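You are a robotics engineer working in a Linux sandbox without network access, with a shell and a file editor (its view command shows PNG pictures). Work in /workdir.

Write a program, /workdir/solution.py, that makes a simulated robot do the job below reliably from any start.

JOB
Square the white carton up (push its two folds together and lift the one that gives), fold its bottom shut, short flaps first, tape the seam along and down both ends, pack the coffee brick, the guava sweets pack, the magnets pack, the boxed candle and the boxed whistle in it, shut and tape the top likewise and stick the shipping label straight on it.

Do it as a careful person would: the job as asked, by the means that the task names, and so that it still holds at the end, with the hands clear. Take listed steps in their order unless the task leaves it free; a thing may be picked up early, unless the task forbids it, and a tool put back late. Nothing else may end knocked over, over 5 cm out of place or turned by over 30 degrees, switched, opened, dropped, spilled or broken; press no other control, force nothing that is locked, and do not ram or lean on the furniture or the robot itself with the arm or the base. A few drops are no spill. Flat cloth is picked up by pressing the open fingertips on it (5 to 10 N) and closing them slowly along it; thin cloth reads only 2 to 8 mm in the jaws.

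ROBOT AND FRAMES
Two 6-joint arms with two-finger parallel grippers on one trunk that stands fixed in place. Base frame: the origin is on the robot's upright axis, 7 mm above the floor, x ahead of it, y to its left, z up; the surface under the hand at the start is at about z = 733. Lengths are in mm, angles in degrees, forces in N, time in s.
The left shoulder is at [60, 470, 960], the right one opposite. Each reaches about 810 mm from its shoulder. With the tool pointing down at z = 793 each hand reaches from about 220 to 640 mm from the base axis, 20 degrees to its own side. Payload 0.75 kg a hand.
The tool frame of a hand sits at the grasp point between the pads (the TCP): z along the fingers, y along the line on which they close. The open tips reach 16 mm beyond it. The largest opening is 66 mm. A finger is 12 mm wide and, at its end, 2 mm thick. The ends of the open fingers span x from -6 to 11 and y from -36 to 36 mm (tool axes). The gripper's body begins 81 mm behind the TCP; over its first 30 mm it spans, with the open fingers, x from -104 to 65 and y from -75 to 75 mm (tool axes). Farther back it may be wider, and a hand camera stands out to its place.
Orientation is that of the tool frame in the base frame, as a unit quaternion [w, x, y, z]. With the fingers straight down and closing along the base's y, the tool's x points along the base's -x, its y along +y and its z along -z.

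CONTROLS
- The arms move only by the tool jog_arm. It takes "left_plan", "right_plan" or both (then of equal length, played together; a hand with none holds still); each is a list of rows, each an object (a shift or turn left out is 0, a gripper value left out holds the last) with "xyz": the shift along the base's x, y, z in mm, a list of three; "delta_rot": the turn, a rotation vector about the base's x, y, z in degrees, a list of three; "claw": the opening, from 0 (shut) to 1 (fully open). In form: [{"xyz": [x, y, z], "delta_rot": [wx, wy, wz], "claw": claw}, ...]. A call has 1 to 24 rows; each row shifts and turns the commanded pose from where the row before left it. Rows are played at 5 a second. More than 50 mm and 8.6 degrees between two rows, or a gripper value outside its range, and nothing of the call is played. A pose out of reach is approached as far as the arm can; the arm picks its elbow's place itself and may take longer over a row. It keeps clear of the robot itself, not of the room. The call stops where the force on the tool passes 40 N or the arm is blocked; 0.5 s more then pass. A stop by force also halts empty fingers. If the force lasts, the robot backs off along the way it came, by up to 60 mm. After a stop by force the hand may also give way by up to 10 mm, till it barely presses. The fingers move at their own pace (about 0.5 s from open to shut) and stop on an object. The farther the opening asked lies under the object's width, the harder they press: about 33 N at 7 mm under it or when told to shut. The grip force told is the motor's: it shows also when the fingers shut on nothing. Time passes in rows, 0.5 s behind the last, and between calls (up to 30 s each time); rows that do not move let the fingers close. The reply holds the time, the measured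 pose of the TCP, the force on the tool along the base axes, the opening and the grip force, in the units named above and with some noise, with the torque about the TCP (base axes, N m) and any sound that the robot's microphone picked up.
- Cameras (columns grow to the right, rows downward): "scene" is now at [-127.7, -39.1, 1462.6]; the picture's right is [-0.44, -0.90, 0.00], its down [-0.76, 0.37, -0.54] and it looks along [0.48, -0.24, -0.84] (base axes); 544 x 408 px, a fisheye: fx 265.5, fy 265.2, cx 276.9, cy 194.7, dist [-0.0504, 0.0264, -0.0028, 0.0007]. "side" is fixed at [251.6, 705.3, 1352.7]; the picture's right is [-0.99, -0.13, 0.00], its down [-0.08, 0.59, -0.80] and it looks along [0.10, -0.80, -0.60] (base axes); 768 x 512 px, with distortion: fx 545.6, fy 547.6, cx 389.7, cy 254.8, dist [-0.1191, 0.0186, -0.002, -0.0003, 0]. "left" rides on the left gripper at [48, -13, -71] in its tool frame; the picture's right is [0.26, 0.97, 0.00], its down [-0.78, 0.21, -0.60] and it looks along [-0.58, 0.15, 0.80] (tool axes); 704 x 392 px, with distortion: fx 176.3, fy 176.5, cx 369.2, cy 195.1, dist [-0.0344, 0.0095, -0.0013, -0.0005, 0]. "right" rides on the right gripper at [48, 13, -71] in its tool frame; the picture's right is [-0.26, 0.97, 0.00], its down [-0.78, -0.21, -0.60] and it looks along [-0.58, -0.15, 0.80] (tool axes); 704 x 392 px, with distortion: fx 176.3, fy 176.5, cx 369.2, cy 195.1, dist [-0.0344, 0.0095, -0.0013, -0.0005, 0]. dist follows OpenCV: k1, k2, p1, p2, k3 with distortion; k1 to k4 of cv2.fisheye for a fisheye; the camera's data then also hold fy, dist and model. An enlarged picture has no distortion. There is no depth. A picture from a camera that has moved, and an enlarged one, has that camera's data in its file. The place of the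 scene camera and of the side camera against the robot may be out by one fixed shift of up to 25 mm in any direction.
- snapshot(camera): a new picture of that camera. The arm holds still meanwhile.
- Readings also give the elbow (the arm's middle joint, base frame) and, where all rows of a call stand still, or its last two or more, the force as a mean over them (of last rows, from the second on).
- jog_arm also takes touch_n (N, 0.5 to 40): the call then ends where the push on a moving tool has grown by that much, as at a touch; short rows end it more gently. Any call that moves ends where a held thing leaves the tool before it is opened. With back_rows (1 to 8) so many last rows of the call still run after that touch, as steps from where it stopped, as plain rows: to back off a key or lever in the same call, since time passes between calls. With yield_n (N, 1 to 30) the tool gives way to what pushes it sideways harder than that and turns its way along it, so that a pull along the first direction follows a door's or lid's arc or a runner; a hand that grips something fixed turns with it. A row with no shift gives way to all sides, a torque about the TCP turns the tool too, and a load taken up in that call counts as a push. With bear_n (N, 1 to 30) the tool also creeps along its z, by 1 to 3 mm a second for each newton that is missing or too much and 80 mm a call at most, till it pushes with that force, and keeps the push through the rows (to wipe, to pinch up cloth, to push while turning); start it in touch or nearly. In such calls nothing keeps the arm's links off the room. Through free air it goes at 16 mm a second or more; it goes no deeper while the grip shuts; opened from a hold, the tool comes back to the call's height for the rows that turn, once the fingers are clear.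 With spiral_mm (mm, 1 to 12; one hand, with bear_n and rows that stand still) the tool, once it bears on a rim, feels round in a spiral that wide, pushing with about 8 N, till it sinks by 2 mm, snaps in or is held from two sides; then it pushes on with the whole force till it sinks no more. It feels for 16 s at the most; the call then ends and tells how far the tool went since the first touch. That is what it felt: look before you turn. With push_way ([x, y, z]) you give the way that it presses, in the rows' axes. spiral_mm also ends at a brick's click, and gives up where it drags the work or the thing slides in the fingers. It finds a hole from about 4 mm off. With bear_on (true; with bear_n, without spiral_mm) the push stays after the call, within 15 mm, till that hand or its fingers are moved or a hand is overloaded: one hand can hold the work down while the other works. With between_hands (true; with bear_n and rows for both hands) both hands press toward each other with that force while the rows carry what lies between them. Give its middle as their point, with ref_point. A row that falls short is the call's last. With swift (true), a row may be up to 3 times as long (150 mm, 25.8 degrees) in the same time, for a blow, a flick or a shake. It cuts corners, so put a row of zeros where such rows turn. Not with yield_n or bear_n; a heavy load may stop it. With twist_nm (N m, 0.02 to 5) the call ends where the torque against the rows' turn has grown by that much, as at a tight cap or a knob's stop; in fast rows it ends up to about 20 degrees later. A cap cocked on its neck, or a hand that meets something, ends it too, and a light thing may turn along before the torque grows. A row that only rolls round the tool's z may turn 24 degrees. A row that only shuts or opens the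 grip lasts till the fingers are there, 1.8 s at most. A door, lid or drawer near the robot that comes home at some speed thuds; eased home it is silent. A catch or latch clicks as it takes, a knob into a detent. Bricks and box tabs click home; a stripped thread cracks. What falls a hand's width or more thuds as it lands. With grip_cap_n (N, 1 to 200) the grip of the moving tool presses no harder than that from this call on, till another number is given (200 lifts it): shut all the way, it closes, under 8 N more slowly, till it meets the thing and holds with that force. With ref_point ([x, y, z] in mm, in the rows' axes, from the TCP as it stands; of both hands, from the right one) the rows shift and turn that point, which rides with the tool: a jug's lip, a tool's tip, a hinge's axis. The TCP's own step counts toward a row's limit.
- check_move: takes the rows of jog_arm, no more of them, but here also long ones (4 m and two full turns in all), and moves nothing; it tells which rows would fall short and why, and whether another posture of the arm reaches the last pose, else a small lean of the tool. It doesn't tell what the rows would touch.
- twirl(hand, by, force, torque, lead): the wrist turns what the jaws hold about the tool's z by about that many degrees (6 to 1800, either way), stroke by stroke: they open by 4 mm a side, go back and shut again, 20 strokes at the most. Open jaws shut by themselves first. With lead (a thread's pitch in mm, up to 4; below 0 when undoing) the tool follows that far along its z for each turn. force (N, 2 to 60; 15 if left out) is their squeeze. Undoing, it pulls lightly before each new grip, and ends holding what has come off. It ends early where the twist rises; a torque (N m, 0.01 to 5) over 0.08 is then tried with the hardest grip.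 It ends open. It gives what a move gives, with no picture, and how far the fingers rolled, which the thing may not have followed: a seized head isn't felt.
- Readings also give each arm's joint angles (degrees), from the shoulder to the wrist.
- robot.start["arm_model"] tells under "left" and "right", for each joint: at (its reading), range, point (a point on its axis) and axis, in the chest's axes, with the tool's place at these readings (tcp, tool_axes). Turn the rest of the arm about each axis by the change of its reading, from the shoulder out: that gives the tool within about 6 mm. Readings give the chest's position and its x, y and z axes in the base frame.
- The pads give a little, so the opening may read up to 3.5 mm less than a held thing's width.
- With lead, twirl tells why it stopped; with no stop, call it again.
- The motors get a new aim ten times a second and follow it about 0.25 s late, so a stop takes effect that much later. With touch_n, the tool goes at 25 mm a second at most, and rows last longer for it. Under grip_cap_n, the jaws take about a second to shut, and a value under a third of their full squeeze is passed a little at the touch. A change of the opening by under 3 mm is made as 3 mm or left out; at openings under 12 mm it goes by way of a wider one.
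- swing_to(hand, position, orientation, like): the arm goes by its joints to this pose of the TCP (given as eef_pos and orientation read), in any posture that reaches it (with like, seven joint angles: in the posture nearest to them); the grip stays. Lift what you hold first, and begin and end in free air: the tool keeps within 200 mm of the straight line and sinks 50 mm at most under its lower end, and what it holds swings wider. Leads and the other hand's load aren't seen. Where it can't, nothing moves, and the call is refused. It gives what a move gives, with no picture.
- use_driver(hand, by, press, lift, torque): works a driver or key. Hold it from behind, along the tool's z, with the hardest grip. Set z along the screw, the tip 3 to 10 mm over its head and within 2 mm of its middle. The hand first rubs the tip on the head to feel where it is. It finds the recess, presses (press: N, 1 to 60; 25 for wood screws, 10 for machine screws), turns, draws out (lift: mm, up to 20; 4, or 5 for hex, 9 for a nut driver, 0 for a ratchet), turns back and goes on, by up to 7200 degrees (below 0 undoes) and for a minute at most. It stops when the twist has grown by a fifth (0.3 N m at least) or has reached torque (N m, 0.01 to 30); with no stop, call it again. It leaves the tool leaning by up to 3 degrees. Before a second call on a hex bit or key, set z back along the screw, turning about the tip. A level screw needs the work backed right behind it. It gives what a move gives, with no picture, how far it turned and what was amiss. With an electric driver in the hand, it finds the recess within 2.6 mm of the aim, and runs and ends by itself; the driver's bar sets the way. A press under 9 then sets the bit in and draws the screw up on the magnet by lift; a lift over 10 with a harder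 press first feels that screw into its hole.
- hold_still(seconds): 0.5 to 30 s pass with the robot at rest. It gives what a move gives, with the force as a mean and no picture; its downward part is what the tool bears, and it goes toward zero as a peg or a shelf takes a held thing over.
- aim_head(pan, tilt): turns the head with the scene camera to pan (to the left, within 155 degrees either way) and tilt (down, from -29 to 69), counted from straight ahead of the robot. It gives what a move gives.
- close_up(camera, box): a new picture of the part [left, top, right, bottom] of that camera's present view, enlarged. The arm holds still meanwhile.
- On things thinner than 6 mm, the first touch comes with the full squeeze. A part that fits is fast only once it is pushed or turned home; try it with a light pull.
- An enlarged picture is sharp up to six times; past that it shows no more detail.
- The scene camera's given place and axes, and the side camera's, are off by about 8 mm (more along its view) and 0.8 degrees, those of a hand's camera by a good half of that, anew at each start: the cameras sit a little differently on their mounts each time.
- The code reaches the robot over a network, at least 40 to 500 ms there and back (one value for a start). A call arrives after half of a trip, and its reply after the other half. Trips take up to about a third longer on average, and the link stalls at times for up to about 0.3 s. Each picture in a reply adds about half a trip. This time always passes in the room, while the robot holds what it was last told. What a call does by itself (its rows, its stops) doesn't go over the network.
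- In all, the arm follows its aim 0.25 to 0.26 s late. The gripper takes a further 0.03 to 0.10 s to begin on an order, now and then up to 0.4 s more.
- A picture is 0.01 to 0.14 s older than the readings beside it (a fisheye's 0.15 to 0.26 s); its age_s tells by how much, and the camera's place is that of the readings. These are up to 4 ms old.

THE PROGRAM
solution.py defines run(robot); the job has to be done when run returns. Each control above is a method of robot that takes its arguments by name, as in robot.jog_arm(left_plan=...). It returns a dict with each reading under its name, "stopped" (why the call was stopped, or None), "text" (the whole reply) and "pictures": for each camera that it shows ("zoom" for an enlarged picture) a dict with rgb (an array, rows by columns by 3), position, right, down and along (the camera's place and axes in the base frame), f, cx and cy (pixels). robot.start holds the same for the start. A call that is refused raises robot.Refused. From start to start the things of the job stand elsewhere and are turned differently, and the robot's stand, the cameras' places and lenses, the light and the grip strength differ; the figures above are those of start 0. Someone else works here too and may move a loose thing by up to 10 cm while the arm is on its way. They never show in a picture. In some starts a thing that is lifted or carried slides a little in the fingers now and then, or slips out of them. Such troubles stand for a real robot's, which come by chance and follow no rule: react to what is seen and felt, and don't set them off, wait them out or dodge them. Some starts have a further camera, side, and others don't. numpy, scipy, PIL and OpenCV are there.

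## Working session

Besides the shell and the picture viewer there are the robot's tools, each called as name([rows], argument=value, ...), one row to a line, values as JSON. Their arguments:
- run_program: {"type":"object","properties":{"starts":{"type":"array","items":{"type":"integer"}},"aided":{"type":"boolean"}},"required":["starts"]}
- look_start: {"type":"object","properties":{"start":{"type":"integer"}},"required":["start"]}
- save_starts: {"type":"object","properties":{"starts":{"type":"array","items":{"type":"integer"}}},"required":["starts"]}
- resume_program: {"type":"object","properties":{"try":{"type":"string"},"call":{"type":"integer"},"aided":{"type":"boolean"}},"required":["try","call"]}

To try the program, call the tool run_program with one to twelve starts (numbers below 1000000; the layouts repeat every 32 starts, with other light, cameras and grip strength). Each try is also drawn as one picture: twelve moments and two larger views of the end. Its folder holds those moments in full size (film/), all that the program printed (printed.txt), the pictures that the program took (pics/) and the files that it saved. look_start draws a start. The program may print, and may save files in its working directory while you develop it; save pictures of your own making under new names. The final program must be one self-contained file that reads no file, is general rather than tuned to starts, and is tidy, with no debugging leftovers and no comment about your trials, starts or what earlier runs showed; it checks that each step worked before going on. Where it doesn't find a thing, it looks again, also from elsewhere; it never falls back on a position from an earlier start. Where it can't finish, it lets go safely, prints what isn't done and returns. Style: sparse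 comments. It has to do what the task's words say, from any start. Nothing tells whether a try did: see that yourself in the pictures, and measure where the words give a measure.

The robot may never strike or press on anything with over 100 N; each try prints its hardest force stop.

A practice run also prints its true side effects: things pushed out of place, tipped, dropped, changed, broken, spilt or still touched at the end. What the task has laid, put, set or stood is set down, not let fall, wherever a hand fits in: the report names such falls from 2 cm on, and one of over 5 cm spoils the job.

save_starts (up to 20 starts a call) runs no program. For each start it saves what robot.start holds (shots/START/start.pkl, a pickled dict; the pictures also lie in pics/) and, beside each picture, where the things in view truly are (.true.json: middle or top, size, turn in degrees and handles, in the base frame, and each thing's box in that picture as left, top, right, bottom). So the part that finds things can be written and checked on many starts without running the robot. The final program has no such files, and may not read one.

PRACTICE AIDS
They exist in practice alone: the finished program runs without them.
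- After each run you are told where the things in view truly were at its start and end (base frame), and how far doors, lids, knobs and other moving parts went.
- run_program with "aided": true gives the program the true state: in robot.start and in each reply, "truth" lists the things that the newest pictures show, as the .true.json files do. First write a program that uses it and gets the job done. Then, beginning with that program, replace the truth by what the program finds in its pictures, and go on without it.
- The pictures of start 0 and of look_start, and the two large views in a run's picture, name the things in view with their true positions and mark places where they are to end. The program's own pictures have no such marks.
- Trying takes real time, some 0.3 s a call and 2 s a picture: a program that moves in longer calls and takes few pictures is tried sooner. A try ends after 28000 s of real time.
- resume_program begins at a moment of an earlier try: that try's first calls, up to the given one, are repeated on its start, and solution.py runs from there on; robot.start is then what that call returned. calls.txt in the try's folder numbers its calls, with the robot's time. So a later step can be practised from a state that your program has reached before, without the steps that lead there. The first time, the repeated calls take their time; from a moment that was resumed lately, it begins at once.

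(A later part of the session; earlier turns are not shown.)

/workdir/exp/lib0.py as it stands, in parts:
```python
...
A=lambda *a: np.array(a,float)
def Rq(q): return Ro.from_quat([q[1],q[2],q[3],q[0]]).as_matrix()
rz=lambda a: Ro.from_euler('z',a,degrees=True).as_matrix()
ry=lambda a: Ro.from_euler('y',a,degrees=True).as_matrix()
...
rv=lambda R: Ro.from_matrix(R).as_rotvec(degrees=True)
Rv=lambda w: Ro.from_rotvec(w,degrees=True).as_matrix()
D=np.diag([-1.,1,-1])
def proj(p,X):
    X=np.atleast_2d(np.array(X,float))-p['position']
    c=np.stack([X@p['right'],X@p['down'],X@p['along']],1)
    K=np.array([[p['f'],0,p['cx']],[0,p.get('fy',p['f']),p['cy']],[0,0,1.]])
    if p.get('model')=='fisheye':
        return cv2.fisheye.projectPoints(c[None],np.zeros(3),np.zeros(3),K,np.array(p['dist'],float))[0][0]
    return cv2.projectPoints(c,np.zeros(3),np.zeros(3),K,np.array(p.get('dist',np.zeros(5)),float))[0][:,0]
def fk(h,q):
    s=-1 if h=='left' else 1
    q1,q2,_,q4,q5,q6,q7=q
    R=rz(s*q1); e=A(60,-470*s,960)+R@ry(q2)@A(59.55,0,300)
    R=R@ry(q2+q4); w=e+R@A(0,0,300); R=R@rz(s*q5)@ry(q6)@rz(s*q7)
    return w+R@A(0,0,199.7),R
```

View /workdir/view/m.png

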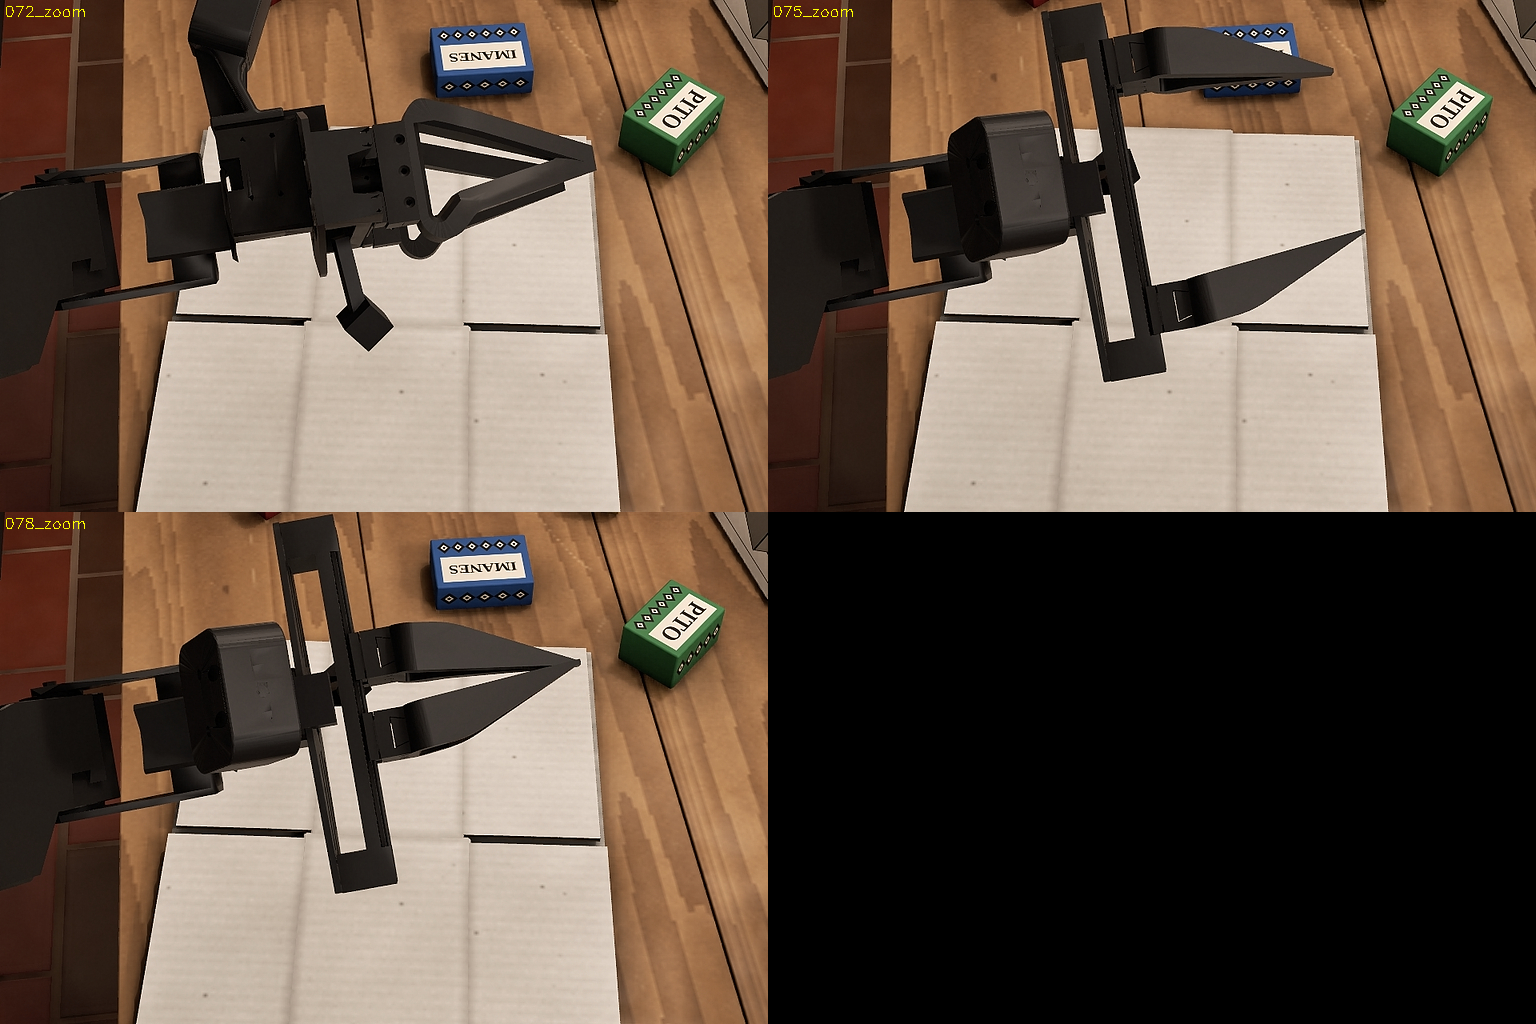

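```bash
cd /workdir; cat >> exp/lib0.py <<'E'
UP=np.hypot(59.55,300); OFF=np.degrees(np.arctan2(59.55,300))
LO=A(-175,-104,0,2,-175,-105,-175); HI=A(175,70,0,178,175,126,175)
def ik(h,p,R,near):
    s=-1 if h=='left' else 1
    w=np.array(p)-R[:,2]*199.7-A(60,-470*s,960)
    q1=np.degrees(np.arctan2(w[1],w[0])); r=np.hypot(w[0],w[1]); d=np.linalg.norm(w)
    if d>UP+300-2: return None
    a=np.degrees(np.arctan2(r,w[2])); b=np.degrees(np.arccos((UP*UP+d*d-9e4)/(2*UP*d))); c=np.degrees(np.arccos((9e4+d*d-UP*UP)/(600*d)))
    q2=a-b-OFF; q4=a+c-q2
    M=(rz(q1)@ry(q2+q4)).T@R
    best=None
    for sg in (1,-1):
        q6=sg*np.degrees(np.arccos(np.clip(M[2,2],-1,1)))
        q5=np.degrees(np.arctan2(sg*M[1,2],sg*M[0,2])); q7=np.degrees(np.arctan2(sg*M[2,1],-sg*M[2,0]))
        q=A(s*q1,q2,0,q4,s*q5,q6,s*q7)
        cost=np.abs(q-near).sum()
        if best is None or cost<best[0]: best=(cost,q)
    q=best[1]
    return q if np.all(q>=LO) and np.all(q<=HI) else None
class Bot:
    def __init__(s,robot):
        s.r=robot; s.s=robot.start; s.log=[]
        s.P={h:np.array(s.s[h+'_eef_pos']) for h in ('left','right')}
        s.R={h:Rq(s.s[h+'_orientation']) for h in ('left','right')}
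    def rec(s,r,tag):
        if 'left_eef_pos' in r: s.s=r
        d={k:v for k,v in r.items() if k not in('pictures',)}
        d['pictures']={c:{k:(v if k!='rgb' else cv2.imencode('.png',v)[1]) for k,v in p.items()} for c,p in r['pictures'].items()}
        d['tag']=tag; d['P']=dict(s.P); d['R']=dict(s.R); d['state']={k:v for k,v in s.s.items() if k not in ('pictures','truth','text')}
        s.log.append(d); return r
    def ok(s,h,p,Q):
        q=np.array(s.s[h+'_joint angles']); w=rv(Q@s.R[h].T)
        for t in np.linspace(0,1,25):
            q2=ik(h,s.P[h]+(p-s.P[h])*t,Rv(w*t)@s.R[h],q)
            if q2 is None or np.abs(q2-q).max()>20 or q2[3]<35: return False
            q=q2
        return True
    def go(s,h,p,Q=None,step=30,**k):
        d=np.array(p)-s.P[h]; w=np.zeros(3) if Q is None else rv(Q@s.R[h].T)
        n=int(max(np.linalg.norm(d)/step,np.linalg.norm(w)/8))+1
        r=s.r.jog_arm(**{h+'_plan':[{'xyz':list(d/n),'delta_rot':list(w/n)}]*n+[{'xyz':[0,0,0]}]*min(2,24-n)},**k)
        s.P[h]=np.array(p,float)
        if Q is not None: s.R[h]=Q
        return s.rec(r,'go '+h)
    def snap(s,cam): return s.rec(s.r.snapshot(camera=cam),'snap')['pictures'][cam]
    def zoom(s,cam,X,k,p=None):
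        p=p or s.snap(cam)
        u,v=proj(p,X)[0]; H,W=p['rgb'].shape[:2]
        w,h=W/k/2,H/k/2
        u=np.clip(u,w,W-w); v=np.clip(v,h,H-h)
        return s.rec(s.r.close_up(camera=cam,box=[int(u-w),int(v-h),int(u+w),int(v+h)]),'zoom '+cam)['pictures']['zoom']
    def save(s): pickle.dump(s.log,open('log.pkl','wb'))
E
cat > exp/e2.py <<'E'
def run(robot):
    b=Bot(robot); rng=np.random.default_rng(1); t0=time.time()
    b.rec(robot.start,'start')
    for h,sg in (('left',1),('right',-1)):
        b.go(h,[300,450*sg,1080],D)
        r=b.rec(robot.swing_to(hand=h,position=[300,450*sg,1080],orientation=[0,0,1,0]),'swing'); print(r['time_s'],r[h+'_eef_pos'],r['text'][-150:])
    b.rec(robot.aim_head(pan=0,tilt=55),'head'); robot.hold_still(seconds=.5)
    p=b.snap('scene')
    for X in ([420,300,740],[420,0,740],[420,-300,740]): b.zoom('scene',X,2.5,p)
    for h,sg in (('left',1),('right',-1)):
        n=0
        while n<22:
            P=A(rng.uniform(280,500),sg*rng.uniform(-80,350),rng.uniform(890,1020))
            az=rng.uniform(-130,10)*sg; tilt=rng.uniform(0,70); roll=rng.choice([0,180])+rng.uniform(-80,80)
            Q=rz(az)@ry(-tilt)@D@rz(roll)
            if (Q@A(-.58,.15*sg,.8))[2]>-.5 or not b.ok(h,P,Q): continue
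            r=b.go(h,P,Q); b.snap(h); n+=1
            if r['stopped']: print(r['stopped'])
        b.go(h,[300,450*sg,1080],b.R[h]) if b.ok(h,A(300,450*sg,1080),b.R[h]) else b.rec(robot.swing_to(hand=h,position=[300,450*sg,1080],orientation=[0,0,1,0]),'swing')
    b.save(); print(time.time()-t0)
E
cat exp/lib0.py exp/e2.py > solution.py
```

```text
(no output)
```

run_program(starts=[1,3,25], aided=true)

```text
start 1: the program ran to its end; ended at 176 s after 100 calls; force stops 0; side effects: none; picture: runs/006_start1/film.png
truly, at the start (base frame, mm): white carton middle [433.0, -7.0, 745.0], turned -100.0 degrees; coffee brick middle [365.0, 309.0, 761.0], turned -56.0 degrees; white carton inside top [389.0, 1.0, 831.0], turned -100.0 degrees; guava sweets pack middle [524.0, 325.0, 758.0], turned 149.0 degrees; magnets pack middle [521.0, 165.0, 755.0], turned 177.0 degrees; boxed candle middle [633.0, 269.0, 762.0], turned 73.0 degrees; boxed whistle middle [641.0, 83.0, 760.0], turned -138.0 degrees; shipping label middle [708.0, -240.0, 818.0], turned -105.0 degrees; white carton back bottom flap middle [311.0, -158.0, 754.0], turned to 0.0 degrees (shut 90.0, open 0.0); white carton left bottom flap middle [350.0, 43.0, 752.0], turned to 0.0 degrees (shut 90.0, open 0.0); white carton right bottom flap middle [309.0, -193.0, 748.0], turned to -0.0 degrees (shut 90.0, open 0.0); white carton left wall middle [438.0, 28.0, 752.0], turned to 2.0 degrees (shut 90.0, open 0.0); white carton front bottom flap middle [340.0, 9.0, 745.0], turned to 0.0 degrees (shut 90.0, open 0.0); white carton back wall middle [404.0, -174.0, 754.0], turned to 178.0 degrees (shut 90.0, open 0.0); white carton right wall middle [398.0, -209.0, 748.0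], turned to 2.0 degrees (shut 90.0, open 0.0); white carton left top flap middle [527.0, 13.0, 752.0], turned to 0.0 degrees (shut 90.0, open 0.0)
truly, at the end (base frame, mm): coffee brick middle [365.0, 309.0, 761.0], turned -56.0 degrees; white carton inside top [389.0, 1.0, 831.0], turned -100.0 degrees; guava sweets pack middle [524.0, 325.0, 758.0], turned 149.0 degrees; magnets pack middle [521.0, 165.0, 755.0], turned 177.0 degrees; boxed candle middle [633.0, 269.0, 762.0], turned 73.0 degrees; boxed whistle middle [641.0, 83.0, 760.0], turned -138.0 degrees; shipping label middle [708.0, -240.0, 818.0], turned -105.0 degrees; red tape gun middle [473.0, -392.0, 772.0], turned 13.0 degrees; white carton right bottom flap middle [309.0, -193.0, 748.0], turned to -0.0 degrees (shut 90.0, open 0.0); white carton right wall middle [398.0, -209.0, 748.0], turned to 2.0 degrees (shut 90.0, open 0.0); white carton back bottom flap middle [311.0, -158.0, 754.0], turned to 0.0 degrees (shut 90.0, open 0.0); white carton back wall middle [404.0, -174.0, 754.0], turned to 178.0 degrees (shut 90.0, open 0.0); white carton right top flap middle [487.0, -224.0, 748.0], turned to -0.0 degrees (shut 90.0, open 0.0)
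truly, parts that move: white carton back bottom flap turns from 90 (shut) to 0 (open) degrees: 0 at the start, 0 to 0 on the way, 0 at the end; white carton left bottom flap turns from 90 (shut) to 0 (open) degrees: 0 at the start, 0 to 0 on the way, 0 at the end; white carton right bottom flap turns from 90 (shut) to 0 (open) degrees: -0 at the start, -0 to -0 on the way, -0 at the end; white carton left wall turns from 90 (shut) to 0 (open) degrees: 2 at the start, 2 to 2 on the way, 2 at the end; white carton front bottom flap turns from 90 (shut) to 0 (open) degrees: 0 at the start, 0 to 0 on the way, 0 at the end; white carton back wall turns from 90 (shut) to 0 (open) degrees: 178 at the start, 178 to 178 on the way, 178 at the end; white carton right wall turns from 90 (shut) to 0 (open) degrees: 2 at the start, 2 to 2 on the way, 2 at the end; white carton left top flap turns from 90 (shut) to 0 (open) degrees: 0 at the start, 0 to 0 on the way, 0 at the end
3.6 [300.8, 450.0, 1077.5]  [126.1, -355.1, 1234.9]
chest position: [0.1, 0.0, 959.8]
chest axes: [[1.0, 0.0, 0.0], [0.0, 1.0, 0.0], [0.0, 0.0, 1.0]]
head pan, tilt: [9.9, 32.7]
7.8 [301.2, -450.3, 1077.0] w: [6.0, -474.0, 1261.0]
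chest position: [0.1, 0.0, 959.8]
chest axes: [[1.0, 0.0, 0.0], [0.0, 1.0, 0.0], [0.0, 0.0, 1.0]]
head pan, tilt: [9.9, 32.7]
137.5965096950531

start 3: the program ran to its end; ended at 180 s after 100 calls; force stops 0; side effects: none; picture: runs/006_start3/film.png
truly, at the start (base frame, mm): white carton middle [364.0, 42.0, 751.0], turned -63.0 degrees; coffee brick middle [315.0, 312.0, 768.0], turned -90.0 degrees; white carton inside top [324.0, 22.0, 838.0], turned -63.0 degrees; guava sweets pack middle [433.0, 300.0, 765.0], turned 37.0 degrees; magnets pack middle [547.0, 84.0, 762.0], turned -13.0 degrees; boxed candle middle [627.0, 319.0, 769.0], turned -36.0 degrees; boxed whistle middle [657.0, 166.0, 767.0], turned 179.0 degrees; shipping label middle [671.0, -209.0, 825.0], turned -81.0 degrees; white carton back bottom flap middle [356.0, -152.0, 761.0], turned to 0.0 degrees (shut 90.0, open 0.0); white carton front bottom flap middle [280.0, 0.0, 751.0], turned to 0.0 degrees (shut 90.0, open 0.0); white carton left bottom flap middle [268.0, 33.0, 758.0], turned to 0.0 degrees (shut 90.0, open 0.0); white carton right bottom flap middle [376.0, -182.0, 754.0], turned to -0.0 degrees (shut 90.0, open 0.0); white carton back wall middle [440.0, -110.0, 761.0], turned to 178.0 degrees (shut 90.0, open 0.0); white carton left top flap middle [428.0, 114.0, 758.0], turned to 0.0 degrees (shut 90.0, open 0.0); white carton left wall middle [348.0, 73.0, 758.0], turned to 2.0 degrees (shut 90.0, open 0.0); white carton right wall middle [456.0, -141.0, 754.0], turned to 2.0 degrees (shut 90.0, open 0.0)
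truly, at the end (base frame, mm): coffee brick middle [315.0, 312.0, 768.0], turned -90.0 degrees; white carton inside top [324.0, 22.0, 838.0], turned -63.0 degrees; guava sweets pack middle [433.0, 300.0, 765.0], turned 37.0 degrees; magnets pack middle [547.0, 84.0, 762.0], turned -13.0 degrees; boxed candle middle [627.0, 319.0, 769.0], turned -36.0 degrees; boxed whistle middle [657.0, 166.0, 767.0], turned 179.0 degrees; shipping label middle [671.0, -209.0, 825.0], turned -81.0 degrees; red tape gun middle [424.0, -328.0, 779.0], turned 7.0 degrees; white carton right bottom flap middle [376.0, -182.0, 754.0], turned to -0.0 degrees (shut 90.0, open 0.0); white carton back bottom flap middle [356.0, -152.0, 761.0], turned to 0.0 degrees (shut 90.0, open 0.0)
truly, parts that move: white carton back bottom flap turns from 90 (shut) to 0 (open) degrees: 0 at the start, 0 to 0 on the way, 0 at the end; white carton front bottom flap turns from 90 (shut) to 0 (open) degrees: 0 at the start, 0 to 0 on the way, 0 at the end; white carton left bottom flap turns from 90 (shut) to 0 (open) degrees: 0 at the start, 0 to 0 on the way, 0 at the end; white carton right bottom flap turns from 90 (shut) to 0 (open) degrees: -0 at the start, -0 to -0 on the way, -0 at the end; white carton back wall turns from 90 (shut) to 0 (open) degrees: 178 at the start, 178 to 178 on the way, 178 at the end; white carton left top flap turns from 90 (shut) to 0 (open) degrees: 0 at the start, 0 to 0 on the way, 0 at the end; white carton left wall turns from 90 (shut) to 0 (open) degrees: 2 at the start, 2 to 2 on the way, 2 at the end; white carton right wall turns from 90 (shut) to 0 (open) degrees: 2 at the start, 2 to 2 on the way, 2 at the end
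3.0 [302.6, 450.0, 1076.1] [136.0, -335.0, 1224.2]
chest position: [-0.0, 0.1, 960.0]
chest axes: [[1.0, 0.0, 0.0], [0.0, 1.0, 0.0], [0.0, 0.0, 1.0]]
head pan, tilt: [7.4, 49.9]
7.5 [300.9, -450.4, 1077.8] : [5.0, -473.8, 1261.2]
chest position: [-0.0, 0.1, 960.0]
chest axes: [[1.0, 0.0, 0.0], [0.0, 1.0, 0.0], [0.0, 0.0, 1.0]]
head pan, tilt: [7.4, 49.9]
139.0389847755432

start 25: the program ran to its end; ended at 192 s after 100 calls; force stops 0; side effects: none; picture: runs/006_start25/film.png
truly, at the start (base frame, mm): white carton middle [395.0, 13.0, 738.0], turned -90.0 degrees; coffee brick middle [256.0, 289.0, 754.0], turned -104.0 degrees; white carton inside top [351.0, 13.0, 825.0], turned -90.0 degrees; guava sweets pack middle [348.0, 287.0, 751.0], turned -90.0 degrees; magnets pack middle [485.0, 209.0, 748.0], turned 142.0 degrees; boxed candle middle [566.0, 366.0, 755.0], turned -109.0 degrees; boxed whistle middle [623.0, 103.0, 753.0], turned -153.0 degrees; shipping label middle [568.0, -212.0, 812.0], turned -81.0 degrees; white carton back bottom flap middle [302.0, -157.0, 748.0], turned to 0.0 degrees (shut 90.0, open 0.0); white carton front bottom flap middle [301.0, 13.0, 738.0], turned to 0.0 degrees (shut 90.0, open 0.0); white carton left bottom flap middle [305.0, 48.0, 745.0], turned to 0.0 degrees (shut 90.0, open 0.0); white carton right bottom flap middle [305.0, -192.0, 741.0], turned to -0.0 degrees (shut 90.0, open 0.0); white carton back wall middle [395.0, -157.0, 748.0], turned to 178.0 degrees (shut 90.0, open 0.0); white carton left wall middle [395.0, 48.0, 745.0], turned to 2.0 degrees (shut 90.0, open 0.0); white carton right wall middle [395.0, -193.0, 741.0], turned to 2.0 degrees (shut 90.0, open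 0.0); white carton back top flap middle [489.0, -157.0, 748.0], turned to 0.0 degrees (shut 90.0, open 0.0)
truly, at the end (base frame, mm): coffee brick middle [256.0, 289.0, 754.0], turned -104.0 degrees; white carton inside top [351.0, 13.0, 825.0], turned -90.0 degrees; guava sweets pack middle [348.0, 287.0, 751.0], turned -90.0 degrees; magnets pack middle [485.0, 209.0, 748.0], turned 142.0 degrees; boxed candle middle [566.0, 366.0, 755.0], turned -109.0 degrees; boxed whistle middle [623.0, 103.0, 753.0], turned -153.0 degrees; shipping label middle [568.0, -212.0, 812.0], turned -81.0 degrees; red tape gun middle [507.0, -416.0, 765.0], turned -10.0 degrees; white carton right bottom flap middle [305.0, -192.0, 741.0], turned to -0.0 degrees (shut 90.0, open 0.0); white carton right wall middle [395.0, -193.0, 741.0], turned to 2.0 degrees (shut 90.0, open 0.0); white carton back bottom flap middle [302.0, -157.0, 748.0], turned to 0.0 degrees (shut 90.0, open 0.0); white carton back wall middle [395.0, -157.0, 748.0], turned to 178.0 degrees (shut 90.0, open 0.0)
truly, parts that move: white carton back bottom flap turns from 90 (shut) to 0 (open) degrees: 0 at the start, 0 to 0 on the way, 0 at the end; white carton front bottom flap turns from 90 (shut) to 0 (open) degrees: 0 at the start, 0 to 0 on the way, 0 at the end; white carton left bottom flap turns from 90 (shut) to 0 (open) degrees: 0 at the start, 0 to 0 on the way, 0 at the end; white carton right bottom flap turns from 90 (shut) to 0 (open) degrees: -0 at the start, -0 to -0 on the way, -0 at the end; white carton back wall turns from 90 (shut) to 0 (open) degrees: 178 at the start, 178 to 178 on the way, 178 at the end; white carton left wall turns from 90 (shut) to 0 (open) degrees: 2 at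 the start, 2 to 2 on the way, 2 at the end; white carton right wall turns from 90 (shut) to 0 (open) degrees: 2 at the start, 2 to 2 on the way, 2 at the end; white carton back top flap turns from 90 (shut) to 0 (open) degrees: 0 at the start, 0 to 0 on the way, 0 at the end
3.2 [301.2, 449.8, 1075.8] [137.8, -329.9, 1220.8]
chest position: [0.0, -0.1, 960.1]
chest axes: [[1.0, 0.0, 0.0], [0.0, 1.0, 0.0], [0.0, 0.0, 1.0]]
head pan, tilt: [0.1, 59.6]
7.8 [301.3, -450.1, 1076.7] : [6.0, -474.0, 1260.9]
chest position: [0.0, -0.1, 960.1]
chest axes: [[1.0, 0.0, 0.0], [0.0, 1.0, 0.0], [0.0, 0.0, 1.0]]
head pan, tilt: [0.1, 59.6]
144.1010251045227
```

```bash
ls /workdir/runs; ls -la /workdir/runs/*/log.pkl; df -h /workdir
```

```text
003_start0
004_start0
005_start1
006_start1
006_start25
006_start3
-rw-r--r-- 1 agent agent 22373546 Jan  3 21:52 /workdir/runs/006_start1/log.pkl
-rw-r--r-- 1 agent agent 20322690 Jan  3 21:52 /workdir/runs/006_start25/log.pkl
-rw-r--r-- 1 agent agent 21479095 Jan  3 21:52 /workdir/runs/006_start3/log.pkl
Filesystem      Size  Used Avail Use% Mounted on
/dev/vda        252G  1.7G   80G   3% /
```

```bash
cd /workdir; cat > tools/an1.py <<'E'
exec(open('/workdir/exp/lib0.py').read())
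np.set_printoptions(precision=2)
def jac(h,q):
    p,R=fk(h,q); J=[]
    for i in (0,1,3,4,5,6):
        d=np.array(q,float); d[i]+=.01; p2,R2=fk(h,d)
        J.append(np.r_[(p2-p)/1000,np.radians(rv(R2@R.T))]/np.radians(.01))
    return np.array(J).T
I=[0,1,3,4,5,6]
for s in (1,3,25):
  L=pickle.load(open(f'/workdir/runs/006_start{s}/log.pkl','rb'))
  for h in ('left','right'):
    rows=[];prev=None
    for d in L:
        if d['tag'] in('go '+h,):
            q=np.array(d[h+'_joint angles']); q=ik(h,d[h+'_eef_pos'],Rq(d[h+'_orientation']),q)
            if q is None: continue
            qc=ik(h,d['P'][h],d['R'][h],q)
            if prev is not None:
                qb=ik(h,d['P'][h]*.9+prev[0]*.1,Rv(.1*rv(prev[1]@d['R'][h].T))@d['R'][h],q)
                tau=jac(h,q).T@np.r_[d[h+'_force'],d[h+'_wrist_torque']]
                rows.append(((q-qc)[I],(qc-qb)[I],tau))
            prev=(d['P'][h],d['R'][h])
    e,v,t=map(np.array,zip(*rows))
    if s==1 and h=='left':
        for a,b,c in rows: print(a,np.sign(b).astype(int),c)
    out=[]
    for j in range(6):
        m=np.abs(v[:,j])>.3
        X=np.c_[np.ones(m.sum()),-np.sign(v[m,j])]; c=np.linalg.lstsq(X,e[m,j],rcond=None)[0]
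        k=np.polyfit(np.radians(e[:,j]),t[:,j],1)
        out.append([c[0],c[1],np.std(e[m,j]-X@c),k[0],k[1],np.std(t[:,j]-np.polyval(k,np.radians(e[:,j])))])
    print(s,h,'rows: bias, band, res, kp, tau0, taures'); print(np.array(out).T)
E
python3 tools/an1.py
```

```text
[-0.22 -0.08  1.02  0.22  0.14 -0.21] [ 1  1 -1 -1 -1  1] [-0.33 -0.23  0.91 -0.    0.75  0.03]
[-0.14  0.09  1.28 -0.55 -0.31 -0.09] [ 1  1 -1  1  1  1] [ 0.66  1.1   2.6  -0.37  1.93 -0.  ]
[-0.18  1.51  0.18 -0.03  0.23  0.45] [ 1 -1  1 -1 -1 -1] [-0.22 -0.06 -1.66 -0.17 -0.92 -0.02]
[ 0.08 -0.17  0.2  -0.47 -0.35  0.22] [-1  1  1  1  1 -1] [ 0.12 -0.41 -0.55  0.32 -0.17  0.03]
[-0.03  0.24  0.71 -0.12  0.5  -0.1 ] [-1  1 -1 -1 -1  1] [ 1.32  0.34  1.64 -0.38  1.08 -0.03]
[-0.23  1.6  -0.01 -0.01  0.05 -0.06] [ 1 -1  1 -1 -1 -1] [-0.46  0.   -1.68  0.18 -0.94  0.08]
[-0.27  0.12  0.81 -0.19  0.18 -0.07] [ 1  1 -1  1 -1  1] [ 0.72  0.25  1.78 -0.17  1.14 -0.05]
[-0.38  0.27  0.69  0.35  0.12  0.12] [ 1  1 -1 -1  1 -1] [-0.8   1.17  2.71 -0.14  1.57  0.04]
[-0.37  1.61 -0.12 -1.5  -0.2   1.41] [ 1 -1  1  1 -1 -1] [-0.42  0.48 -1.19  0.08  0.09 -0.06]
[-0.53  0.22  0.63  0.03  0.33 -0.16] [ 1  1 -1 -1  1  1] [ 0.33  0.84  2.41 -0.23  1.3  -0.03]
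[ 0.03  0.24  0.88 -0.23 -0.22  0.03] [-1  1 -1  1  1 -1] [ 1.43  0.64  2.23 -0.2   1.45  0.02]
[-0.52  1.68  0.05 -0.53  0.55 -0.25] [ 1 -1  1  1 -1  1] [-1.1   0.52 -1.53  0.25 -1.02 -0.06]
[-0.22 -0.09  1.21  0.26  0.01  0.19] [ 1  1 -1 -1  1 -1] [-0.14  1.21  2.63  0.05  1.96  0.03]
[-0.15  1.88 -0.52 -1.32 -0.15  1.05] [-1  1  1  1  1 -1] [-0.95  0.74 -1.21  0.39 -0.93 -0.04]
[-0.08  0.3   0.23 -0.16  0.03  0.15] [-1  1 -1 -1  1 -1] [ 1.28 -0.03  1.52 -0.18  0.85 -0.  ]
[-0.57  0.32  0.28  0.87  0.05 -0.48] [ 1  1 -1 -1  1  1] [-1.3  -0.07  1.8   0.29  1.42  0.02]
[ 0.01  2.3  -0.68 -0.05  0.28  0.05] [-1 -1  1  1  1 -1] [-0.13 -0.06 -2.14 -0.01 -1.49 -0.01]
[-0.37  0.54  0.21 -0.68  0.34  0.5 ] [ 1  1 -1  1  1 -1] [ 0.93  0.57  2.2  -0.32  1.5  -0.01]
[ 0.02  2.49 -0.49 -0.39 -0.27  0.37] [-1 -1  1  1  1 -1] [-1.37  1.41 -0.76  0.14 -1.43  0.  ]
[-0.4   0.08  0.86  0.08  0.16 -0.36] [ 1  1 -1 -1  1  1] [-0.39  0.64  2.26 -0.    1.49  0.06]
[-0.06  2.53 -0.03 -0.25 -0.16 -0.04] [-1 -1  1  1  1 -1] [-0.74  0.93 -1.21  0.22 -1.41  0.01]
[-0.51  2.14 -0.13  0.42  0.05 -0.39] [-1 -1  1 -1  1 -1] [-0.24  0.02 -2.08  0.16 -1.74  0.  ]
[-0.13  1.8  -0.33  0.36  0.09  0.14] [-1 -1 -1 -1  1 -1] [-0.01  0.36 -0.62  0.14 -0.83  0.03]
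1 left rows: bias, band, res, kp, tau0, taures
[[ -0.19   1.09   0.29  -0.19   0.11   0.02]
 [  0.15   0.81   0.44   0.37   0.1    0.27]
 [  0.11   0.44   0.32   0.36   0.22   0.39]
 [ 77.23   2.29 150.34  -1.05  19.8   -1.8 ]
 [  0.23   0.41  -0.36  -0.     0.22   0.01]
 [  0.76   0.5    1.02   0.22   1.25   0.03]]
1 right rows: bias, band, res, kp, tau0, taures
[[ -0.07   1.23   0.47  -0.14  -0.08  -0.06]
 [  0.19   0.89   0.52   0.39   0.34   0.34]
 [  0.12   0.58   0.29   0.69   0.22   0.63]
 [ 34.57  20.2  123.1    0.29 -23.18  -0.73]
 [  0.23  -0.3   -1.09  -0.05  -0.09  -0.  ]
 [  0.63   0.6    0.79   0.19   1.06   0.04]]
3 left rows: bias, band, res, kp, tau0, taures
[[ -0.22   1.22   0.14  -0.12   0.1   -0.03]
 [  0.09   0.72   0.4    0.33   0.05   0.28]
 [  0.13   0.51   0.45   0.25   0.27   0.38]
 [ 77.88  -1.74 122.44  -0.54 -47.79  -0.61]
 [  0.22   0.49   0.18   0.01   0.4    0.01]
 [  0.69   0.56   1.38   0.27   1.26   0.03]]
3 right rows: bias, band, res, kp, tau0, taures
[[ -0.06   1.32   0.38  -0.07  -0.08  -0.18]
 [  0.18   0.85   0.52   0.26   0.32   0.23]
 [  0.11   0.52   0.3    0.37   0.26   0.35]
 [ 37.99  13.54 149.47   0.24 -30.84   1.51]
 [  0.23  -0.14  -1.04  -0.06  -0.04   0.01]
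 [  0.6    0.69   0.95   0.24   1.15   0.03]]
25 left rows: bias, band, res, kp, tau0, taures
[[ -0.2    1.09   0.25  -0.16   0.07   0.07]
 [  0.12   0.79   0.43   0.31   0.14   0.3 ]
 [  0.13   0.51   0.42   0.34   0.26   0.34]
 [ 88.21   7.67 103.69   5.   -81.17  -0.54]
 [  0.35   0.28  -0.05   0.04   0.26  -0.  ]
 [  0.7    0.45   1.15   0.15   1.1    0.03]]
25 right rows: bias, band, res, kp, tau0, taures
[[ -0.02   1.28   0.35  -0.08  -0.04  -0.1 ]
 [  0.19   0.82   0.41   0.25   0.27   0.32]
 [  0.12   0.49   0.18   0.43   0.2    0.42]
 [ 17.9   19.09 193.29  -1.4  -12.33   0.12]
 [  0.12  -0.24  -1.13  -0.08  -0.01  -0.  ]
 [  0.55   0.76   0.63   0.18   1.07   0.03]]
```

```bash
cd /workdir; cat > tools/an2.py <<'E'
exec(open('/workdir/tools/an1.py').read().split('for s in (1,3')[0])
np.set_printoptions(precision=1)
for s in (1,):
  L=pickle.load(open(f'/workdir/runs/006_start{s}/log.pkl','rb'))
  for h in ('left','right'):
    for d in L:
        if d['tag'] in('go '+h,'swing'):
            q=np.array(d[h+'_joint angles']); qc=ik(h,d['P'][h],d['R'][h],q)
            J=jac(h,q)
            extra=[l for l in d['text'].split('\n') if not l.startswith(('left','right','chest','head','time'))]
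            print(d['tag'],d['P'][h].round(),np.array(d[h+'_eef_pos'])-d['P'][h],d[h+'_force'],q[[1,3]],(q-qc)[[0,1,3]],(J[:3].T@d[h+'_force'])[:3],extra)
E
python3 tools/an2.py
```

```text
go left [ 300.  450. 1080.] [ 2.1 -0.5  4. ] [4.6, -0.7, 0.7] [-21.5 107.1] [-0.4  0.8 -1.4] [ 0.1  0.4 -1. ] []
swing [ 300.  450. 1080.] [ 0.8  0.  -2.5] [4.0, -0.3, 3.3] [-21.5 108.4] [-0.4  0.8 -0.1] [-0.  -0.3 -1.7] []
swing [ 300.  450. 1080.] [ 1.3  0.4 -2.8] [4.4, 0.6, 2.8] [-21.5 108.5] [-0.4  0.8 -0. ] [-0.2 -0.2 -1.6] []
go left [393. 329. 909.] [-5.6  4.3 -5.2] [-2.9, 2.0, 1.6] [ -2.3 127.3] [-0.3 -0.1  1. ] [-0.3 -0.4  0.8] []
go left [453.  50. 949.] [-0.8  4.5 -9. ] [-8.0, 6.6, -1.8] [41.1 54.6] [-0.2  0.   1.4] [0.7 1.2 2.7] []
go left [ 294.  196. 1001.] [  0.5   1.3 -10.8] [3.9, -3.6, 1.0] [ -8.3 114.5] [-0.2  1.5  0.2] [-0.2 -0.2 -1.8] []
go left [322. 265. 915.] [-1.2  0.9 -1.4] [0.8, -1.4, 1.0] [ 16.1 120. ] [ 0.1 -0.1  0.1] [ 0.2 -0.3 -0.5] []
go left [462. 301. 976.] [-4.8  0.2 -4.5] [-5.4, -0.8, -0.9] [18.1 99.2] [-0.   0.2  0.8] [1.2 0.3 1.6] []
go left [294. 275. 911.] [-0.6  1.6 -8.3] [5.0, -2.3, -0.7] [ -9.3 135.3] [-0.2  1.6 -0. ] [-0.4 -0.1 -1.8] []
go left [319.  90. 891.] [-2.1  5.4 -5.7] [-4.0, 3.5, 0.6] [ 15.8 109.2] [-0.2  0.2  0.7] [0.6 0.1 1.7] []
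go left [296.  31. 989.] [ 0.5  3.7 -6.4] [-2.5, 7.9, -3.0] [23.4 72.5] [-0.4  0.2  0.7] [-0.8  1.3  2.8] []
go left [373. 206. 949.] [  0.7   1.9 -11.9] [4.8, -2.4, -1.6] [ -4.3 140.7] [-0.4  1.6 -0.1] [-0.5  0.5 -1.1] []
go left [379.  78. 904.] [ 0.1  6.  -5.5] [-5.2, 5.2, -1.1] [26.4 86.1] [-0.5  0.1  0.7] [0.4 1.  2.6] []
go left [482. 217. 955.] [-2.7  1.4 -6.6] [-8.4, 1.4, -1.4] [31.9 71.5] [0.  0.2 0.9] [1.5 0.8 2.4] []
go left [309. 138. 992.] [  1.3   2.5 -12.6] [6.0, -3.0, -0.9] [ -1.8 124.2] [-0.5  1.7  0.1] [-1.2  0.5 -1.6] []
go left [492.  93. 928.] [-2.5  4.  -6. ] [-7.5, 6.8, -1.6] [42.8 50.9] [-0.3 -0.2  1.3] [-0.1  1.3  2.7] []
go left [433. 144. 930.] [  0.2   1.  -15.2] [5.6, -2.6, -2.1] [ 19.7 117.6] [-0.1  1.9 -0.5] [-0.8  0.7 -1.2] []
go left [382. 300. 931.] [-1.3  1.  -2.7] [-6.1, -1.1, 0.4] [ 24.7 100.5] [-0.1  0.2  0.2] [1.4 0.1 1.6] []
go left [416.  28. 942.] [ 1.9  4.7 -6.6] [-3.1, 7.7, 0.3] [33.3 76.1] [-0.6  0.2  0.3] [-1.4  0.   1.9] []
go left [457. 277. 913.] [  0.7  -0.3 -14.3] [6.4, -2.8, -1.2] [ 15.5 102.1] [ 0.1  2.3 -0.7] [-0.1  0.1 -2. ] []
go left [481. 142. 929.] [ 0.3  5.4 -7.3] [-7.5, 3.4, -0.7] [33.7 73.2] [-0.4  0.6  0.2] [1.  0.7 2.3] []
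go left [492. 217. 998.] [  3.4  -0.1 -19.2] [6.6, -0.9, -2.7] [ 19.9 101.9] [-0.   2.4 -0.4] [-1.3  1.4 -0.8] []
go left [406. -23. 983.] [ 1.2  5.2 -7.1] [-4.5, 7.4, -1.6] [31.1 65.4] [-0.4  0.1  0.7] [-0.4  0.8  2.4] []
go left [ 329.   -8. 1009.] [  2.4  -0.7 -23.9] [4.7, -6.0, -1.5] [24.7 84.5] [-0.1  2.5  0. ] [-0.6  1.  -1.2] []
go left [ 359.  158. 1010.] [  3.3   0.3 -15.2] [5.8, -5.3, 0.2] [16.3 81.4] [-0.5  2.1 -0.2] [-0.2  0.2 -1.9] []
go left [ 300.  450. 1080.] [ 4.5 -0.5 -5.8] [3.3, -0.5, -0.6] [-15.9 105.1] [-0.1  1.8 -0.3] [ 0.1  0.5 -0.5] []
swing [ 272.  -98. 1074.] [ 0.2  0.2 -0.1] [2.3, 3.5, 2.4] [14.5 68.2] [-0.  -0.  -0.1] [-0.1 -0.6 -1.4] []
go right [ 300. -450. 1080.] [ 2.7 -1.6  2.7] [5.0, 0.7, 1.0] [-21.5 107.4] [-1.1  0.8 -1.1] [ 0.1  0.4 -1.2] []
swing [ 300. -450. 1080.] [ 1.2 -0.3 -3. ] [3.1, -0.2, 3.5] [-21.5 108.5] [-0.5  0.8 -0. ] [-0.1 -0.5 -1.6] []
go right [ 479. -309.  903.] [-1.6 -3.  -0.7] [-0.6, -0.9, 2.3] [ 17.  104.7] [-0.3 -0.   0.1] [-0.3 -1.  -0.4] []
go right [ 348. -149.  937.] [  0.3  -3.6 -16.9] [3.2, 5.0, 0.0] [ 13.6 100.4] [-0.5  2.3 -0.2] [ 0.4 -0.2 -1.9] []
go right [ 451. -320. 1004.] [-2.4 -0.5 -7. ] [-6.5, -0.1, 0.0] [22.1 88.4] [0.  0.2 0.9] [ 0.9 -0.2  1.4] []
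go right [286.   8. 987.] [-1.  -4.2 -5.8] [-5.0, -7.4, -2.4] [26.6 70. ] [-0.2 -0.4  1.7] [0.7 1.1 2.8] []
go right [444. -74. 901.] [-2.7  0.1 -3.8] [-0.6, 0.0, 2.5] [31.1 79.1] [0.3 0.2 0.3] [ 0.2 -1.3 -0.7] []
go right [ 433. -152. 1005.] [ -0.5   1.5 -21. ] [6.2, 5.5, 0.6] [11.3 94. ] [0.1 2.4 0.1] [ 0.1 -0.1 -2.4] []
go right [ 309.  -60. 1013.] [ 0.9 -3.6 -6.7] [0.6, -6.6, 0.9] [21.3 96.7] [-0.3  0.2  1. ] [-1.9 -0.7  1.1] []
go right [296.  48. 899.] [ -4.4  -2.9 -26.9] [4.7, 5.9, -3.3] [39.9 85. ] [0.1 2.7 0.1] [-1.1  1.1 -1.1] []
go right [ 395. -153.  955.] [ -3.5  -2.6 -21.9] [-0.6, 0.1, -4.0] [17.3 96.7] [-0.1  2.1  1. ] [0.2 1.8 1.3] []
go right [ 496. -235.  998.] [  0.6   1.5 -22.8] [7.9, 6.0, 0.3] [18.7 82.5] [ 0.   2.7 -0.2] [ 0.8  0.  -2.6] []
go right [389.   2. 997.] [ 1.  -1.7 -3.8] [1.5, 0.2, 2.3] [21.4 86.1] [-0.3  0.4 -0.2] [-0.6 -1.3 -1.2] []
go right [ 479. -290. 1010.] [  2.6   4.  -16.1] [4.8, 4.0, -1.2] [  1.9 109.6] [ 0.   2.3 -0.4] [ 0.8  0.8 -1.2] []
go right [ 303. -145. 1001.] [-0.4 -2.2 -5.8] [-3.0, -3.5, -0.6] [ 9.7 90. ] [-0.2  0.3  0.7] [0.1 0.1 1.3] []
go right [447.  12. 916.] [ -3.2  -1.9 -10.1] [-5.2, -4.5, 0.6] [39.5 69.6] [0.1 0.6 0.3] [0.8 0.  1.5] []
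go right [ 412. -148.  948.] [  0.3   0.1 -16.3] [5.6, 4.0, -2.7] [  7.1 125.9] [-0.2  2.2 -0.3] [-0.4  1.1 -1.2] []
go right [ 344. -230.  907.] [ -2.4  -1.6 -14.9] [2.5, 2.2, -3.0] [  0.4 127.4] [-0.2  2.2  0.3] [ 0.   0.9 -0.3] []
go right [ 350. -261.  931.] [  0.6  -0.4 -12.7] [5.0, 2.4, -1.8] [ -6.5 129.6] [-0.5  2.   0.1] [-0.3  0.4 -1.3] []
go right [ 296. -187.  988.] [-1.  -2.6 -6.3] [-4.1, -1.6, -0.4] [ -1.6 117.3] [-0.2  0.2  0.9] [0.8 0.  1.3] []
go right [ 481.   17. 1017.] [ -2.1  -3.  -10.1] [-6.9, -6.2, -0.2] [38.7 61.8] [-0.1  0.1  1.1] [ 0.7 -0.3  1.5] []
go right [ 282.  -61. 1011.] [  1.7   0.6 -19.1] [2.9, 7.9, 0.7] [12.  91.2] [-0.2  2.4 -0.2] [ 0.6 -0.1 -2.3] []
go right [ 282. -123.  967.] [  0.8  -0.8 -15.1] [1.9, 7.2, -0.3] [  6.  110.8] [-0.3  2.1 -0.1] [ 1.   0.1 -2.1] []
go right [343.  62. 904.] [-3.1 -3.4 -9.2] [-2.7, -4.2, 0.9] [42.6 57.9] [0.1 0.3 1.2] [ 0.3 -0.2  0.9] []
go right [ 300. -450. 1080.] [ -0.9   0.8 -12. ] [1.6, 0.9, -3.6] [-27.4 116.3] [0.3 0.9 1.4] [0.2 1.  0.9] []
```

```bash
cd /workdir; cat > exp/e3.py <<'E'
def run(robot):
    b=Bot(robot); rng=np.random.default_rng(1); t0=time.time()
    b.rec(robot.start,'start')
    M=A(1,-1,1)
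    def mv(d,n=1,tag='mv'):
        d=np.array(d,float)
        r=robot.jog_arm(left_plan=[{'xyz':list(d*M/n)}]*n,right_plan=[{'xyz':list(d/n)}]*n)
        b.P['left']=b.P['left']+d*M; b.P['right']=b.P['right']+d; b.rec(r,tag)
    for i in range(3): b.rec(robot.hold_still(seconds=1),'hold')
    b.go('left',[400,130,950],D); b.go('right',[400,-130,950],D)
    rad=A(1,1,0)/2**.5; tan=A(1,-1,0)/2**.5
    for ax,nm in ((A(0,0,1),'z'),(rad,'r'),(tan,'t')):
        for sg,k in ((1,8),(-1,16),(1,8)):
            for i in range(k): mv(ax*4*sg,tag=nm+'%+d'%(4*sg))
        for i in range(2):
            for sg in (1,-1,-1,1): mv(ax*40*sg,4 if i else 1,nm+'%+d'%(40*sg))
    print(robot.check_move(right_plan=[{'xyz':[400,0,0]}])['text'])
    print(robot.check_move(right_plan=[{'xyz':[10,0,0]}])['text'])
    for i in range(80):
        t=A(rng.uniform(300,450),rng.uniform(-250,-110),rng.uniform(850,1050)); d=t-b.P['right']
        if i%3: d*=rng.uniform(3,15)/np.linalg.norm(d)
        mv(d,int(np.linalg.norm(d)/20)+1,'rand')
    b.save(); print(time.time()-t0)
E
cat exp/lib0.py exp/e3.py > solution.py
```

```text
(no output)
```

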